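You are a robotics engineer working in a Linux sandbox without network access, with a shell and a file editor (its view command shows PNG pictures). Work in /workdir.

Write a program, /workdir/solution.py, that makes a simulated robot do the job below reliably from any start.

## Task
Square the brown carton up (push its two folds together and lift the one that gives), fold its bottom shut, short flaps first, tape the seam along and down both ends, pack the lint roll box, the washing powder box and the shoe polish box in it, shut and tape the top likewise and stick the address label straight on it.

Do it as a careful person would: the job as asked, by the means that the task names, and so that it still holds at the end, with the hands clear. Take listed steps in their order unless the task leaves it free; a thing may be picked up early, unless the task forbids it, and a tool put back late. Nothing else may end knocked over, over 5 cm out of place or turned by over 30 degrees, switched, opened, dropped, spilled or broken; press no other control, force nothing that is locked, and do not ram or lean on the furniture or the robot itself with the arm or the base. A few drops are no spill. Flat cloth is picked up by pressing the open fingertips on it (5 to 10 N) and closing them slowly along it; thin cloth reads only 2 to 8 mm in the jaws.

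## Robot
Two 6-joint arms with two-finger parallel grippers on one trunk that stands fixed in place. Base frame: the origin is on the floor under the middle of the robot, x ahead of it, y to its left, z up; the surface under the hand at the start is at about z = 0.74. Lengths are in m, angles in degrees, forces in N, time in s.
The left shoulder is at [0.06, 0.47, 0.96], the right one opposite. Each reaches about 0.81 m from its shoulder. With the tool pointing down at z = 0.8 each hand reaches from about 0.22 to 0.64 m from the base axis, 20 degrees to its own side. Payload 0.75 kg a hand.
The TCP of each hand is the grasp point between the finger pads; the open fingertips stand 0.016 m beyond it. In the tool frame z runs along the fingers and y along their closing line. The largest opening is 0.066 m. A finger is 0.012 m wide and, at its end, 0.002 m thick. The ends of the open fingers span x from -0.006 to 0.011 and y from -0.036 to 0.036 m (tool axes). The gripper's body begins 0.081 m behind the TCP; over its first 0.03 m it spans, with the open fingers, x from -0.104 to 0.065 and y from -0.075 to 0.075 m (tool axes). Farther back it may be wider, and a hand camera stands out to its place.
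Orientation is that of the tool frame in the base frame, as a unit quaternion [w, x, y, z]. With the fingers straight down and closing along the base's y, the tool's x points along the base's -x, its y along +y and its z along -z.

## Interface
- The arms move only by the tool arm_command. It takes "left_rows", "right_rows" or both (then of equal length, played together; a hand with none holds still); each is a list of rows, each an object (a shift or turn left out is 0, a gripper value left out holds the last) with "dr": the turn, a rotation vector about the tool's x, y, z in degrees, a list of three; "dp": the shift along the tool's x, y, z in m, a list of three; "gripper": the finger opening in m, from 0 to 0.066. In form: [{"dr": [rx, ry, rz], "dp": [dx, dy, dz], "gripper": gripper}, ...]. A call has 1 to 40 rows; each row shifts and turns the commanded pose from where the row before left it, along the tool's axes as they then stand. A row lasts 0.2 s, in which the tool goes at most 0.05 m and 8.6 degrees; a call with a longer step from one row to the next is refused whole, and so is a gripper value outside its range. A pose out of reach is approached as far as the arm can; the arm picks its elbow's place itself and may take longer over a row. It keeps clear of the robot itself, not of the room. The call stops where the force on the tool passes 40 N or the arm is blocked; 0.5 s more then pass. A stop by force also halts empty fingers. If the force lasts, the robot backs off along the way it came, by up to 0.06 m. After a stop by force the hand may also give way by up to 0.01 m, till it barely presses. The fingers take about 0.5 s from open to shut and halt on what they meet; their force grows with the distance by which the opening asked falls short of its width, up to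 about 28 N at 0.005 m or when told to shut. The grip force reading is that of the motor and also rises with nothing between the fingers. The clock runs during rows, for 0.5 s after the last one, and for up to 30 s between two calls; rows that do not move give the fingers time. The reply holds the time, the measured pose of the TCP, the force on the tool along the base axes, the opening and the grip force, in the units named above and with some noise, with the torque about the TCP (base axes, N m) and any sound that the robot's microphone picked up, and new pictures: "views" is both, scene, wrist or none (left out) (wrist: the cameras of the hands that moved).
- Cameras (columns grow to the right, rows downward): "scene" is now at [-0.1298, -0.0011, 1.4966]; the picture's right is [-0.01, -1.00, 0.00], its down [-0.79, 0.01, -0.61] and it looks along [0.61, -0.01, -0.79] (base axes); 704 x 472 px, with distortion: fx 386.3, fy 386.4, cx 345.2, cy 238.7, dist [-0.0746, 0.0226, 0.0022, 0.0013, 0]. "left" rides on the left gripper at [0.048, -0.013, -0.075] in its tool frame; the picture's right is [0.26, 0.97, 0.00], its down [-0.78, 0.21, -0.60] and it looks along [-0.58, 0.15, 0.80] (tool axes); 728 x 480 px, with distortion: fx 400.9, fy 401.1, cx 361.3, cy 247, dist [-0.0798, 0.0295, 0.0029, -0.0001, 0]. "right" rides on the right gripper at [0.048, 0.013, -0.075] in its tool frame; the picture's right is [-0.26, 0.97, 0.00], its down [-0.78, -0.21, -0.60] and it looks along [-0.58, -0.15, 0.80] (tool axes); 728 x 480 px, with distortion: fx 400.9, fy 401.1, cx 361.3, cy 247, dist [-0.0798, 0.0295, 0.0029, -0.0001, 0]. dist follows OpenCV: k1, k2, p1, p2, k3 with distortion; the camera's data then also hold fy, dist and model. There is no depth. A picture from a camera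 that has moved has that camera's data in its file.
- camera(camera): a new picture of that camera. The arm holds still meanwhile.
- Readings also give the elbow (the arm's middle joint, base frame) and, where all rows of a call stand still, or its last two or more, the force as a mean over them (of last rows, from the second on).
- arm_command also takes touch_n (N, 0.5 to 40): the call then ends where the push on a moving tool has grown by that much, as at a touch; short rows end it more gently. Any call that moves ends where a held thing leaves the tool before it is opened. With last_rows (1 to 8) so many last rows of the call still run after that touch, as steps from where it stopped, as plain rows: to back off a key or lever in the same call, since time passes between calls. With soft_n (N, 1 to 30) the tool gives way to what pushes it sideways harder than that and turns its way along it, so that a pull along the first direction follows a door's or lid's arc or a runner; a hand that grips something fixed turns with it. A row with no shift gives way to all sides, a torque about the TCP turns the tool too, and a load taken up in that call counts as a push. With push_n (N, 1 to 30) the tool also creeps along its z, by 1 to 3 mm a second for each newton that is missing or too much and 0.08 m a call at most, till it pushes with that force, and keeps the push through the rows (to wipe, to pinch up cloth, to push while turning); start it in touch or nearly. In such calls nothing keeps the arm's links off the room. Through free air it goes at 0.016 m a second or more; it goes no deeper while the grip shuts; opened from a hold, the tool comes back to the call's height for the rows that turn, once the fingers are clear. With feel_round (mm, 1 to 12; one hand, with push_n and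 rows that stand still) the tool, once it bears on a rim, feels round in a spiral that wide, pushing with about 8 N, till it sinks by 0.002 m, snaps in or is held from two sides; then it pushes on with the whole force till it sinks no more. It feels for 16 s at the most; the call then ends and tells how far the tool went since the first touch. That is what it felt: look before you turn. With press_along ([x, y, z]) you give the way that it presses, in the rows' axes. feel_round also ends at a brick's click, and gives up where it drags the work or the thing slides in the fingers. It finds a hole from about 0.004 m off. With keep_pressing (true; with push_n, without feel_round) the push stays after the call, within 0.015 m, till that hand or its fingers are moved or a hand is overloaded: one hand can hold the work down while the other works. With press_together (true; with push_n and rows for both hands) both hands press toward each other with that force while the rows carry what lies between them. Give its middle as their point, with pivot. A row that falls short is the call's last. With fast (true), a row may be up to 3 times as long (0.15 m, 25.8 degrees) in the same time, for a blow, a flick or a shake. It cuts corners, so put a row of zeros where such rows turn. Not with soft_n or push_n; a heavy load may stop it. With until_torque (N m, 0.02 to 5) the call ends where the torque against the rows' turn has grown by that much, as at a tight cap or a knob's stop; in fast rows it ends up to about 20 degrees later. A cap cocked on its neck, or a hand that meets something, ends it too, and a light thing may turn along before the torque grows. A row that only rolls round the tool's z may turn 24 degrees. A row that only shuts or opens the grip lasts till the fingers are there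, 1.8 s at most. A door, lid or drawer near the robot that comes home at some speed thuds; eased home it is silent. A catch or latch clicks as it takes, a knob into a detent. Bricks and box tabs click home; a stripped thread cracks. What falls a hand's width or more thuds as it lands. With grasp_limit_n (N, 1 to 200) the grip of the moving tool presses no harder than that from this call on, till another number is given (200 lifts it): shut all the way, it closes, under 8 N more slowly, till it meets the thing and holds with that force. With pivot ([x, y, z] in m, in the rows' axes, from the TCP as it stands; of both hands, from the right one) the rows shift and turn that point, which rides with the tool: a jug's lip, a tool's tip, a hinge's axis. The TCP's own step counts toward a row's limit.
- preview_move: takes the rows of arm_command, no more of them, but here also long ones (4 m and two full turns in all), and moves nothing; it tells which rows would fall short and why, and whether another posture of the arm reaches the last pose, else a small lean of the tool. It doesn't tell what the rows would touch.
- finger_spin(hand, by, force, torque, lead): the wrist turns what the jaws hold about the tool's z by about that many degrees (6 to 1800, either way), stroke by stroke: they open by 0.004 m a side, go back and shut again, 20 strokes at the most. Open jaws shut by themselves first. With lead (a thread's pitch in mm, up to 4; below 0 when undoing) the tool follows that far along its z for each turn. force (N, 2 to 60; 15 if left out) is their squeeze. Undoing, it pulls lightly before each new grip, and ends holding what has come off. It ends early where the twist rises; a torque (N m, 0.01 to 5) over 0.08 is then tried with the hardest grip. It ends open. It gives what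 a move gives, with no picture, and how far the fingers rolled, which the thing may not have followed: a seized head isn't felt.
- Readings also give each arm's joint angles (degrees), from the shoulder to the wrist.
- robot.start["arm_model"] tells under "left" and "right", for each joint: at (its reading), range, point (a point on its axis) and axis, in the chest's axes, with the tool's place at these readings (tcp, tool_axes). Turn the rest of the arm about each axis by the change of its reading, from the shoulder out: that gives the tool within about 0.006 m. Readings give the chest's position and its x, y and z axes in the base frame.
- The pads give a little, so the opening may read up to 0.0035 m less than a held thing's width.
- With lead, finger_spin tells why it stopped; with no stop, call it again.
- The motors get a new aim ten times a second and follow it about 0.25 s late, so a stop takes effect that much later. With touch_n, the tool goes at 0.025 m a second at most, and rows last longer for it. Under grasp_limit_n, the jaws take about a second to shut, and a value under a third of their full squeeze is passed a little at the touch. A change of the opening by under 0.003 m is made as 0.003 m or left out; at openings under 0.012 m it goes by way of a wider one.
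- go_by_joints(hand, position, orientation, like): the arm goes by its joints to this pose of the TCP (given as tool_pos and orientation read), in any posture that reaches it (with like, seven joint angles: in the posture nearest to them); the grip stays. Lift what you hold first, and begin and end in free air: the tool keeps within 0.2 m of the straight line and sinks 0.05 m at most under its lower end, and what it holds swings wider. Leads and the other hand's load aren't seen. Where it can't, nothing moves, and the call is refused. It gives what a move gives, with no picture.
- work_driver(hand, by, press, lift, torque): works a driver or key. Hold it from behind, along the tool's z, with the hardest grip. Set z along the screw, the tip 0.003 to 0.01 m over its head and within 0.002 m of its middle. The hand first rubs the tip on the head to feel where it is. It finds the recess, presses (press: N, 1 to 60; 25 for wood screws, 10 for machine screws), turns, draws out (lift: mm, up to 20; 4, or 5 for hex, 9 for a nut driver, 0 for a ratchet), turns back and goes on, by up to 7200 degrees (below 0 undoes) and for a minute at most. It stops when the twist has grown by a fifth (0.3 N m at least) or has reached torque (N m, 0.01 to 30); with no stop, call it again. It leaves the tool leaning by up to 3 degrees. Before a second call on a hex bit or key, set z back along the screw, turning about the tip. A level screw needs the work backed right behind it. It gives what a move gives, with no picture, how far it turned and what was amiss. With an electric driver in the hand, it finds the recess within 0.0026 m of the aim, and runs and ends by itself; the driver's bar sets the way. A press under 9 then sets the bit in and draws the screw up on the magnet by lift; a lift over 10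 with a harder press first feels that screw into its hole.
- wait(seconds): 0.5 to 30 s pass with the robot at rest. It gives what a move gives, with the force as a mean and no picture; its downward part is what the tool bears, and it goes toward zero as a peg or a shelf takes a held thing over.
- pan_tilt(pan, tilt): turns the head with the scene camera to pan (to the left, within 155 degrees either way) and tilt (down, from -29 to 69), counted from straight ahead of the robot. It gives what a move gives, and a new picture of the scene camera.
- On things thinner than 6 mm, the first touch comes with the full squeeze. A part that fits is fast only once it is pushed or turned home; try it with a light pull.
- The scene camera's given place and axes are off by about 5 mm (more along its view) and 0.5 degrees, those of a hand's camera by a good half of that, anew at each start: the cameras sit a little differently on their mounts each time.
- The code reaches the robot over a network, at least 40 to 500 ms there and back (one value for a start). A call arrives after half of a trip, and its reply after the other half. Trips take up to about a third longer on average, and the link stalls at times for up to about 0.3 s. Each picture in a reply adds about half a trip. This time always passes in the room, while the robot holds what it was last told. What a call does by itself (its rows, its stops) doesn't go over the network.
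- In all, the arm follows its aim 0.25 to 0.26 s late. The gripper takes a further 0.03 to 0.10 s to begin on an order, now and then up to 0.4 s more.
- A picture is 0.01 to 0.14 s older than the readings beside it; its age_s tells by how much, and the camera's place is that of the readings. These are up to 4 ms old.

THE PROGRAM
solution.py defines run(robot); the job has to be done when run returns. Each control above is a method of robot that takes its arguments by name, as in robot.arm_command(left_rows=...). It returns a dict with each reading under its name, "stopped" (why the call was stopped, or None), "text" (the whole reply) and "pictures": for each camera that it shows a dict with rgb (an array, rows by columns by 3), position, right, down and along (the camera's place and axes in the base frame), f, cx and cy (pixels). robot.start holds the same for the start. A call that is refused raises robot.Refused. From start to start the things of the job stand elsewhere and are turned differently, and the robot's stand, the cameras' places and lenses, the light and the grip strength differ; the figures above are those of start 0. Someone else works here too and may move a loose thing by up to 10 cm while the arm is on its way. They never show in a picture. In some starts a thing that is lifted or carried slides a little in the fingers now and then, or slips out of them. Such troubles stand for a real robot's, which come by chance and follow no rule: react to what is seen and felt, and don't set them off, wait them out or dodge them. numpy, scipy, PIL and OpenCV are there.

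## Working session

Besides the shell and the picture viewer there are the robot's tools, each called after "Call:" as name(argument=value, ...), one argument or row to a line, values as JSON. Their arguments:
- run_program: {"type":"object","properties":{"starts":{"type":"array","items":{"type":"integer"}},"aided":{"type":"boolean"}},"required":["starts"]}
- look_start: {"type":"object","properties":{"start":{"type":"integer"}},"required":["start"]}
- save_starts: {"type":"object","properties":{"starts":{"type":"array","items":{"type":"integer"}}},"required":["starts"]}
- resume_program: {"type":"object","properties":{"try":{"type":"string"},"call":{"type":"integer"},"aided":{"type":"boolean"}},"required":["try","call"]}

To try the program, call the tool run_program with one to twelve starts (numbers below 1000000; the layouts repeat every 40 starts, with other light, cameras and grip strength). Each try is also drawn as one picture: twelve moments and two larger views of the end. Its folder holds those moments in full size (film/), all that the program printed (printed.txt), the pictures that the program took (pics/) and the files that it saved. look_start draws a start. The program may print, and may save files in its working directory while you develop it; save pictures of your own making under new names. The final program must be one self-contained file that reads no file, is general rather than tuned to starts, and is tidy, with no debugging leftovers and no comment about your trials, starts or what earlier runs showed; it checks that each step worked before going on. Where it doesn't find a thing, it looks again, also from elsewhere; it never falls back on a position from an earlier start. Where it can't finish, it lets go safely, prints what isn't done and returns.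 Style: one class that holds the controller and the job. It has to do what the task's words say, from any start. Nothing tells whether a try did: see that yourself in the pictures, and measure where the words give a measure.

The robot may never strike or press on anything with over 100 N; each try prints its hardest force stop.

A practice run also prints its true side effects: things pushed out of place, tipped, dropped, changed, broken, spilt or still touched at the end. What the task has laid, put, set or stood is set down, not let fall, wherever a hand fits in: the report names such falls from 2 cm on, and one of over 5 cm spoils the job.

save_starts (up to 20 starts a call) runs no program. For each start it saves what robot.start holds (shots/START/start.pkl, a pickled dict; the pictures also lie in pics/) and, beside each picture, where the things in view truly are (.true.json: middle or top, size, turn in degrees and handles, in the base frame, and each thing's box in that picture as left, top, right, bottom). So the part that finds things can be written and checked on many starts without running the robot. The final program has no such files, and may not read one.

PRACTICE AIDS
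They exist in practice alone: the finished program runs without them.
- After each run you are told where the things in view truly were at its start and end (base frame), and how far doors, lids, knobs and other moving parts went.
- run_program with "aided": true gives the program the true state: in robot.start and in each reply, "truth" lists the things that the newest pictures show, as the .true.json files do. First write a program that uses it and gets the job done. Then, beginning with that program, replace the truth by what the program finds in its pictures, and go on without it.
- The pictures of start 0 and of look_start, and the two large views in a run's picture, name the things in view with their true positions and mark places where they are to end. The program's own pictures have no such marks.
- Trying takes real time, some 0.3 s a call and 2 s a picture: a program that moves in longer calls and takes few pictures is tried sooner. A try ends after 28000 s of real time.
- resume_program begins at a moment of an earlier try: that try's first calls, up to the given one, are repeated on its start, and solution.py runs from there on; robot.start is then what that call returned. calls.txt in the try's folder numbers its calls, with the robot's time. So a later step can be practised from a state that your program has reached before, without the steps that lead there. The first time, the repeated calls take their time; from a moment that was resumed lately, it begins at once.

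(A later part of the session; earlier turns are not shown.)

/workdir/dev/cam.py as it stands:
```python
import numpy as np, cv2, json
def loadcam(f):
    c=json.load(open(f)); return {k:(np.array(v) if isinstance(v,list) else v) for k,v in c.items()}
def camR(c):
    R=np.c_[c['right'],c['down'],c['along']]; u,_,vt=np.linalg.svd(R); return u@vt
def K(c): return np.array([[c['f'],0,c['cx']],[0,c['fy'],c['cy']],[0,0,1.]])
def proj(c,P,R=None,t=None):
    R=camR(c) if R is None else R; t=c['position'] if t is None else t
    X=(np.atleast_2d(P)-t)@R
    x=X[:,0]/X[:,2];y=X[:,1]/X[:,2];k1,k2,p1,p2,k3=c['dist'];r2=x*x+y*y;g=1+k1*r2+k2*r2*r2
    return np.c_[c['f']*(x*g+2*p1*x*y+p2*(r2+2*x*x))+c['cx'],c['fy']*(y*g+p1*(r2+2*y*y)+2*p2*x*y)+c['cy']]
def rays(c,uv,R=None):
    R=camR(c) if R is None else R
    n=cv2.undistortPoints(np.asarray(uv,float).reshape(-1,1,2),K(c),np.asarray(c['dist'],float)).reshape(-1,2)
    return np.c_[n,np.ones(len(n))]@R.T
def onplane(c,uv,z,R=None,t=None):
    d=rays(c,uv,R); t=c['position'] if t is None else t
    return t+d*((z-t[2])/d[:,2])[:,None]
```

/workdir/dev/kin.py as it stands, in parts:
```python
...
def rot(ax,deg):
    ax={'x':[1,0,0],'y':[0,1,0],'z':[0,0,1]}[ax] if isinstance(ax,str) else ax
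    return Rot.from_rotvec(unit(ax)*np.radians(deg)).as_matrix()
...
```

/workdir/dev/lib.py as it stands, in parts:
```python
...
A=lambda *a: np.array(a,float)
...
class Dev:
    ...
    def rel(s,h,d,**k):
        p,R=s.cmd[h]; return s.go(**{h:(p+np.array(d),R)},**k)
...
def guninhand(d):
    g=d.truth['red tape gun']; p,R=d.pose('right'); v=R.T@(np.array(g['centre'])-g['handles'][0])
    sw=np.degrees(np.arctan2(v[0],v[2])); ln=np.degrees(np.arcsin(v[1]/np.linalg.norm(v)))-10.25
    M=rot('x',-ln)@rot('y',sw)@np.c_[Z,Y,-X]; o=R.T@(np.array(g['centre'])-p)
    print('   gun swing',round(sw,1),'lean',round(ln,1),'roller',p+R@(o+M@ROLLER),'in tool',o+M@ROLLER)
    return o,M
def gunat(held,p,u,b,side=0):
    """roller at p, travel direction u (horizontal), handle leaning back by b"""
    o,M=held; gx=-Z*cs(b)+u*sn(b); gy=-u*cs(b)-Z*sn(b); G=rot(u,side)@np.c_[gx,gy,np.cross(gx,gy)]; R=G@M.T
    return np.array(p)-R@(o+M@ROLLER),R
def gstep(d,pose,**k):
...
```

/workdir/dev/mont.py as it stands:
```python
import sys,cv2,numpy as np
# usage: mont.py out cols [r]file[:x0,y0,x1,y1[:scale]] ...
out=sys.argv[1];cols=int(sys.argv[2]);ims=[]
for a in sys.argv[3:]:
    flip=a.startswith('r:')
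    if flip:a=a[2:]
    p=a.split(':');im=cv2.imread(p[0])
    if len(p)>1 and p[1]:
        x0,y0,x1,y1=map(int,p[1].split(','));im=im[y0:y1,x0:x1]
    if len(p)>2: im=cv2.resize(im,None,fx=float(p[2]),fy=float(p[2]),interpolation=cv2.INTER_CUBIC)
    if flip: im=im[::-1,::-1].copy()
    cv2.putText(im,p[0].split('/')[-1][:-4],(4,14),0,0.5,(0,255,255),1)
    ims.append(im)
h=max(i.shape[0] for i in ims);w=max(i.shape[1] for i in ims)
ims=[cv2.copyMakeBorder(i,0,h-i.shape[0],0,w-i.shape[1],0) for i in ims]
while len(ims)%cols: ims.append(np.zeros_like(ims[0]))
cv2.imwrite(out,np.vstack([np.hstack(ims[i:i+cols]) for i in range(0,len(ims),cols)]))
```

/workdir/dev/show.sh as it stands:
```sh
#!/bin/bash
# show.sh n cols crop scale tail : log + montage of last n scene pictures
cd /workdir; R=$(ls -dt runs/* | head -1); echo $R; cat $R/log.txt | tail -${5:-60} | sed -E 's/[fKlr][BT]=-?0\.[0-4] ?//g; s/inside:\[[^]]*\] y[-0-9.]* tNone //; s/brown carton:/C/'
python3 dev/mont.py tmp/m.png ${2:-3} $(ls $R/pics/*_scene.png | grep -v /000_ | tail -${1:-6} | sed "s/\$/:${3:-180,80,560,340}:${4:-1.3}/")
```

Call:
resume_program(
  try="059_start0",
  call=185,
  aided=true,
)

```text
start 0: the program ran to its end; ended at 359 s after 18 calls; force stops 0; side effects: post carton back bottom is still touched; post carton front bottom is still touched; post gun is still touched; picture: runs/067_start0/film.png
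truly, at the start (base frame, m): brown carton middle [0.405, 0.005, 0.742], turned -90.0 degrees; lint roll box middle [0.595, 0.079, 0.763], turned 138.0 degrees; brown carton inside top [0.36, 0.005, 0.818], turned -90.0 degrees; washing powder box middle [0.629, -0.098, 0.76], turned 10.0 degrees; shoe polish box middle [0.6, -0.205, 0.758], turned -177.0 degrees; address label middle [0.55, 0.22, 0.815], turned -90.0 degrees; brown carton back bottom flap middle [0.316, -0.145, 0.751], turned to 0.0 degrees (shut 90.0, open 0.0); brown carton back wall middle [0.405, -0.145, 0.751], turned to 178.0 degrees (shut 90.0, open 0.0); brown carton left bottom flap middle [0.32, 0.04, 0.748], turned to 0.0 degrees (shut 90.0, open 0.0); brown carton front bottom flap middle [0.316, 0.005, 0.742], turned to 0.0 degrees (shut 90.0, open 0.0); brown carton back top flap middle [0.494, -0.145, 0.751], turned to 0.0 degrees (shut 90.0, open 0.0); brown carton left wall middle [0.405, 0.04, 0.748], turned to 2.0 degrees (shut 90.0, open 0.0); brown carton left top flap middle [0.49, 0.04, 0.748], turned to 0.0 degrees (shut 90.0, open 0.0); brown carton front top flap middle [0.494, 0.005, 0.742], turned to 0.0 degrees (shut 90.0, open 0.0); label feeder middle [0.576, 0.22, 0.777], turned -90.0 degrees; red tape gun middle [0.444, -0.403, 0.769], turned 5.0 degrees
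truly, at the end (base frame, m): brown carton middle [0.208, 0.018, 0.862], turned -87.0 degrees; lint roll box middle [0.595, 0.079, 0.763], turned 138.0 degrees; brown carton inside top [0.283, 0.022, 0.909], turned -87.0 degrees; washing powder box middle [0.629, -0.098, 0.76], turned 10.0 degrees; address label middle [0.55, 0.22, 0.815], turned -90.0 degrees; brown carton left bottom flap middle [0.279, 0.094, 0.905], turned to 98.4 degrees (shut 90.0, open 0.0); brown carton back bottom flap middle [0.322, 0.021, 0.916], turned to 90.3 degrees (shut 90.0, open 0.0); brown carton front bottom flap middle [0.244, 0.02, 0.914], turned to 90.3 degrees (shut 90.0, open 0.0); brown carton left wall middle [0.279, 0.132, 0.864], turned to 88.7 degrees (shut 90.0, open 0.0); brown carton back wall middle [0.361, 0.023, 0.867], turned to 91.3 degrees (shut 90.0, open 0.0); brown carton right bottom flap middle [0.288, -0.053, 0.911], turned to 90.0 degrees (shut 90.0, open 0.0); red tape gun middle [0.308, -0.166, 1.055], turned 86.0 degrees; brown carton left top flap middle [0.282, 0.131, 0.779], turned to 1.3 degrees (shut 90.0, open 0.0); brown carton right wall middle [0.29, -0.091, 0.864], turned to 88.7 degrees (shut 90.0, open 0.0); brown carton back top flap middle [0.363, 0.023, 0.778], turned to 0.9 degrees (shut 90.0, open 0.0); brown carton front top flap middle [0.21, 0.018, 0.773], turned to -0.4 degrees (shut 90.0, open 0.0)
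truly, parts that move: brown carton back bottom flap turns from 90 (shut) to 0 (open) degrees: 0 at the start, 0 to 90.4 on the way, 90.3 at the end; brown carton back wall turns from 90 (shut) to 0 (open) degrees: 178 at the start, 91.3 to 178 on the way, 91.3 at the end; brown carton left bottom flap turns from 90 (shut) to 0 (open) degrees: 0 at the start, 0 to 98.5 on the way, 98.4 at the end; brown carton front bottom flap turns from 90 (shut) to 0 (open) degrees: 0 at the start, 0 to 90.3 on the way, 90.3 at the end; brown carton back top flap turns from 90 (shut) to 0 (open) degrees: 0 at the start, 0 to 0.9 on the way, 0.9 at the end; brown carton left wall turns from 90 (shut) to 0 (open) degrees: 2 at the start, 2 to 88.7 on the way, 88.7 at the end; brown carton left top flap turns from 90 (shut) to 0 (open) degrees: 0 at the start, 0 to 1.3 on the way, 1.3 at the end; brown carton front top flap turns from 90 (shut) to 0 (open) degrees: 0 at the start, -0.4 to 0 on the way, -0.4 at the end
```

```bash
cd /workdir; dev/show.sh 15 5 240,130,480,310 1.2 60 | cut -c1-260
```

```text
runs/067_start0
   gun swing -3.2 lean 2.7 roller [ 0.4859 -0.3667  0.8436] in tool [-0.0266 -0.0233  0.2569]
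   gun swing -2.3 lean 1.5 roller [ 0.2951 -0.2142  0.9699] in tool [-0.0221 -0.0319  0.2514]
#188 C [0.207, 0.017, 0.862] -87.0 sw -3 play 1 roller [ 0.293 -0.043  0.96 ] nose [-0.01  0.39 -0.92] F [-1.9, -3.2, -6.6] [1, 3, 6] [] [90.3, 90.3]
   gun swing -2.9 lean 0.8 roller [ 0.2931 -0.0429  0.96  ] in tool [-0.0256 -0.0365  0.2489]
#189 C [0.207, 0.017, 0.862] -87.0 sw -2 play 1 roller [ 0.289 -0.028  0.929] nose [-0.03  0.42 -0.91] F [3.9, 4.5, 6.7] [-1, -1, 3] ['heard: rip'] [90.3, 90.3]
#190 C [0.207, 0.017, 0.862] -87.0 sw -3 play 2 roller [ 0.292 -0.02   0.929] nose [-0.01  0.45 -0.89] F [2.3, 1.7, 11.6] [2, 0, -7] [] [90.3, 90.3]
#191 C [0.207, 0.017, 0.862] -87.0 sw -4 play 5 roller [ 0.294 -0.044  0.929] nose [-0.01  0.57 -0.82] F [3.0, 3.4, 6.1] [3, -4, 0] ['heard: rip'] [90.3, 90.3]
#192 C [0.207, 0.017, 0.862] -87.0 sw -6 play 5 roller [ 0.304 -0.065  0.929] nose [ 0.01  0.75 -0.66] F [4.3, 2.4, 0.1] [0, 0, 6] ['heard: rip'] [90.3, 90.3]
#193 C [0.207, 0.018, 0.862] -87.0 sw -7 play 2 roller [ 0.311 -0.092  0.942] nose [ 0.01  0.91 -0.41] F [-0.3, 0.4, -2.0] [3, 1, 4] [] [90.3, 90.3]
#194 C [0.207, 0.018, 0.862] -87.0 sw -7 play 2 roller [ 0.318 -0.099  0.93 ] nose [ 0.02  0.94 -0.33] F [-0.1, -0.1, -2.4] [3, 0, 4] [] [90.3, 90.3]
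#195 C [0.207, 0.018, 0.862] -87.0 sw -7 play 2 roller [ 0.318 -0.094  0.927] nose [ 0.02  0.94 -0.33] F [0.3, -1.9, -1.1] [2, 3, 3] [] [90.3, 90.3]
#196 C [0.207, 0.018, 0.862] -87.0 sw -8 play 3 roller [ 0.318 -0.081  0.931] nose [ 0.03  0.95 -0.31] F [1.9, -0.5, -1.3] [2, 2, 3] [] [90.3, 90.3]
#197 C [0.207, 0.017, 0.862] -87.0 sw -7 play 4 roller [ 0.319 -0.075  0.931] nose [ 0.02  0.96 -0.27] F [0.3, -0.3, 2.3] [0, -1, -2] [] [90.3, 90.3]
#198 C [0.207, 0.017, 0.862] -87.0 sw -7 play 8 roller [ 0.32  -0.067  0.93 ] nose [ 0.02  0.98 -0.2 ] F [-0.2, -1.7, 4.7] [0, -1, -4] [] [90.3, 90.3]
#199 C [0.207, 0.017, 0.862] -87.0 sw -8 play 10 roller [ 0.318 -0.054  0.931] nose [ 0.04  0.95 -0.32] F [-0.6, -2.6, -0.4] [2, -1, 1] [] [90.3, 90.3]
#200 C [0.207, 0.017, 0.862] -87.0 sw -7 play 10 roller [ 0.313 -0.044  0.93 ] nose [ 0.03  0.88 -0.47] F [0.7, -1.5, 3.0] [1, -2, -3] [] [90.3, 90.3]
#201 C [0.207, 0.017, 0.862] -87.0 sw -6 play 10 roller [ 0.307 -0.036  0.93 ] nose [ 0.02  0.79 -0.61] F [-2.9, -3.0, 6.6] [2, -3, -11] [] [90.3, 90.4]
#202 C [0.207, 0.017, 0.862] -87.0 sw -5 play 10 roller [ 0.303 -0.031  0.93 ] nose [ 0.03  0.69 -0.73] F [-1.4, -5.3, 11.0] [4, -3, -19] [] [90.3, 90.4]
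#203 C [0.208, 0.018, 0.862] -87.0 sw -7 play 14 roller [ 0.314 -0.082  0.931] nose [ 0.04  0.8  -0.59] F [3.7, 2.1, 2.2] [0, -2, 2] [] [90.3, 90.3]
```

View /workdir/tmp/m.png

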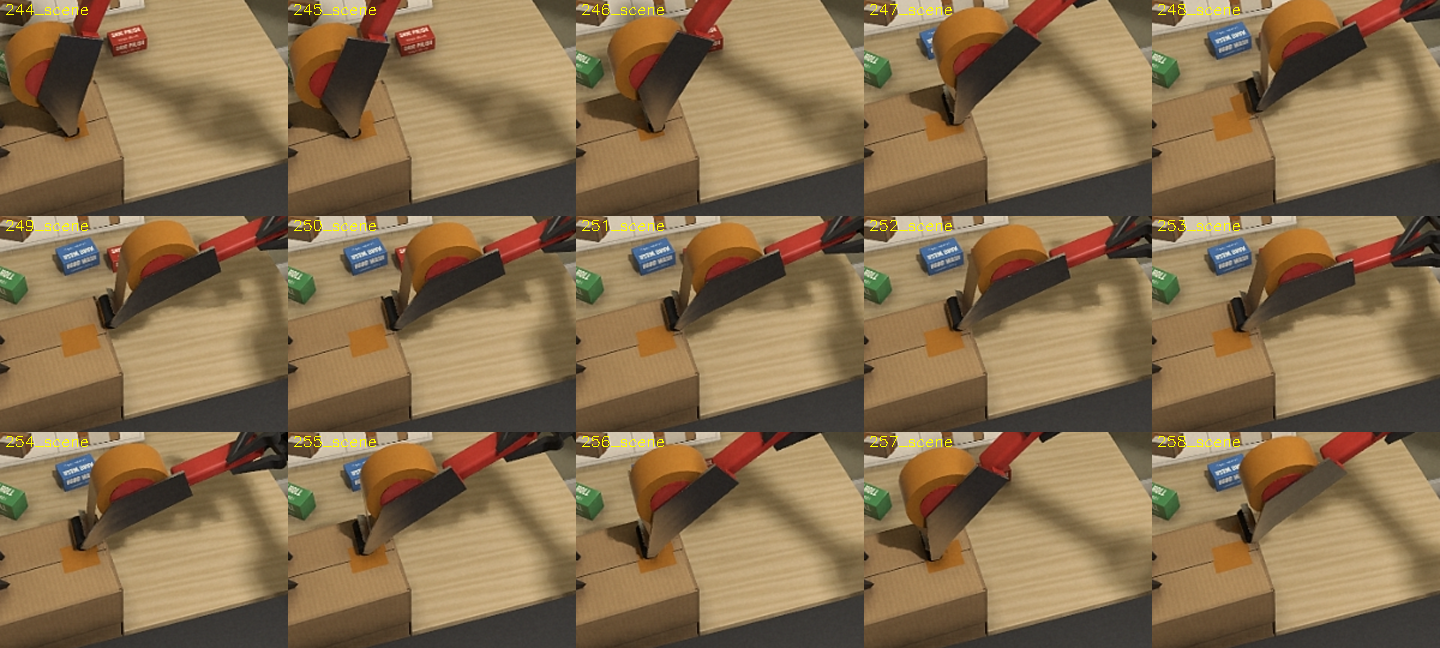

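```bash
cd /workdir; cat > solution.py <<'E'
import sys; sys.path.insert(0,'/workdir/dev')
from lib import *
def run(robot):
    d=Dev(robot,('059_start0',188)); d.v['say']=()
    c=A(0.288,0.02,0.917); a=rot('z',3)@Y; H=guninhand(d)
    d.rel('left',(0,0,-0.012),quiet=True)
    G=lambda s,z,b: gunat(H,c+a*s+Z*z,a,b)
    gstep(d,G(-0.15,-0.04,42)); H=guninhand(d)
    for s,z,b in ((-0.12,-0.04,42),(-0.11,-0.04,42),(-0.10,-0.04,42),(-0.09,-0.035,42),(-0.08,-0.03,42),(-0.08,-0.02,42),(-0.08,-0.01,42),(-0.14,-0.01,42),(-0.13,0.05,20),(-0.07,0.04,0),(-0.07,0.005,0),(-0.06,0.005,0),(-0.06,0.04,10),(0.0,0.04,20),(0.0,0.005,20),(0.0,0.04,20)): gstep(d,G(s,z,b))
E
```

```text
(no output)
```

Call:
resume_program(
  try="059_start0",
  call=188,
  aided=true,
)

```text
start 0: the program ran to its end; ended at 333 s after 2 calls; force stops 0; side effects: post carton back bottom is still touched; post carton front bottom is still touched; post gun is still touched; picture: runs/068_start0/film.png
truly, at the start (base frame, m): brown carton middle [0.405, 0.005, 0.742], turned -90.0 degrees; lint roll box middle [0.595, 0.079, 0.763], turned 138.0 degrees; brown carton inside top [0.36, 0.005, 0.818], turned -90.0 degrees; washing powder box middle [0.629, -0.098, 0.76], turned 10.0 degrees; shoe polish box middle [0.6, -0.205, 0.758], turned -177.0 degrees; address label middle [0.55, 0.22, 0.815], turned -90.0 degrees; brown carton back bottom flap middle [0.316, -0.145, 0.751], turned to 0.0 degrees (shut 90.0, open 0.0); brown carton back wall middle [0.405, -0.145, 0.751], turned to 178.0 degrees (shut 90.0, open 0.0); brown carton left bottom flap middle [0.32, 0.04, 0.748], turned to 0.0 degrees (shut 90.0, open 0.0); brown carton front bottom flap middle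 [0.316, 0.005, 0.742], turned to 0.0 degrees (shut 90.0, open 0.0); brown carton back top flap middle [0.494, -0.145, 0.751], turned to 0.0 degrees (shut 90.0, open 0.0); brown carton left wall middle [0.405, 0.04, 0.748], turned to 2.0 degrees (shut 90.0, open 0.0); brown carton left top flap middle [0.49, 0.04, 0.748], turned to 0.0 degrees (shut 90.0, open 0.0); brown carton front top flap middle [0.494, 0.005, 0.742], turned to 0.0 degrees (shut 90.0, open 0.0); label feeder middle [0.576, 0.22, 0.777], turned -90.0 degrees; red tape gun middle [0.444, -0.403, 0.769], turned 5.0 degrees
truly, at the end (base frame, m): brown carton middle [0.207, 0.017, 0.862], turned -87.0 degrees; lint roll box middle [0.595, 0.079, 0.763], turned 138.0 degrees; brown carton inside top [0.282, 0.021, 0.909], turned -87.0 degrees; washing powder box middle [0.629, -0.098, 0.76], turned 10.0 degrees; shoe polish box middle [0.6, -0.205, 0.758], turned -177.0 degrees; address label middle [0.55, 0.22, 0.815], turned -90.0 degrees; brown carton left bottom flap middle [0.277, 0.093, 0.905], turned to 98.5 degrees (shut 90.0, open 0.0); brown carton back bottom flap middle [0.32, 0.02, 0.916], turned to 90.3 degrees (shut 90.0, open 0.0); brown carton front bottom flap middle [0.243, 0.019, 0.913], turned to 90.3 degrees (shut 90.0, open 0.0); brown carton left wall middle [0.277, 0.131, 0.864], turned to 88.7 degrees (shut 90.0, open 0.0); brown carton back wall middle [0.36, 0.023, 0.867], turned to 91.3 degrees (shut 90.0, open 0.0); brown carton right bottom flap middle [0.287, -0.054, 0.911], turned to 90.0 degrees (shut 90.0, open 0.0); red tape gun middle [0.304, -0.249, 0.974], turned 92.0 degrees; brown carton right wall middle [0.29, -0.092, 0.864], turned to 88.7 degrees (shut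 90.0, open 0.0); brown carton back top flap middle [0.363, 0.023, 0.778], turned to -0.9 degrees (shut 90.0, open 0.0); brown carton front top flap middle [0.209, 0.016, 0.773], turned to -0.4 degrees (shut 90.0, open 0.0)
truly, parts that move: brown carton back bottom flap turns from 90 (shut) to 0 (open) degrees: 0 at the start, 0 to 90.3 on the way, 90.3 at the end; brown carton back wall turns from 90 (shut) to 0 (open) degrees: 178 at the start, 91.3 to 178 on the way, 91.3 at the end; brown carton left bottom flap turns from 90 (shut) to 0 (open) degrees: 0 at the start, 0 to 98.5 on the way, 98.5 at the end; brown carton front bottom flap turns from 90 (shut) to 0 (open) degrees: 0 at the start, 0 to 90.3 on the way, 90.3 at the end; brown carton back top flap turns from 90 (shut) to 0 (open) degrees: 0 at the start, -0.9 to 0 on the way, -0.9 at the end; brown carton left wall turns from 90 (shut) to 0 (open) degrees: 2 at the start, 2 to 88.7 on the way, 88.7 at the end; brown carton left top flap turns from 90 (shut) to 0 (open) degrees: 0 at the start, 0 to 0 on the way, 0 at the end; brown carton front top flap turns from 90 (shut) to 0 (open) degrees: 0 at the start, -0.4 to 0 on the way, -0.4 at the end
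```

```bash
cd /workdir; dev/show.sh 10 5 260,150,440,290 1.7 60 | cut -c1-260
```

```text
runs/068_start0
   gun swing -8.0 lean -1.6 roller [ 0.2936 -0.1429  0.9592] in tool [-0.05   -0.0373  0.2477]
#190 r [ 0.3177 -0.3064  1.0706] lag [0. 0. 0.] [0. 0. 0.] F [5.2, 1.7, -3.0] w 0.0218 q [  12  -22  117   34   73 -175]
     ['right hand out of reach, approached as far as the arm can: row 23 (row 23: joint 6 at its end (1 is at the shoulder); short by 0.007 m and 1.0 degrees)']
```

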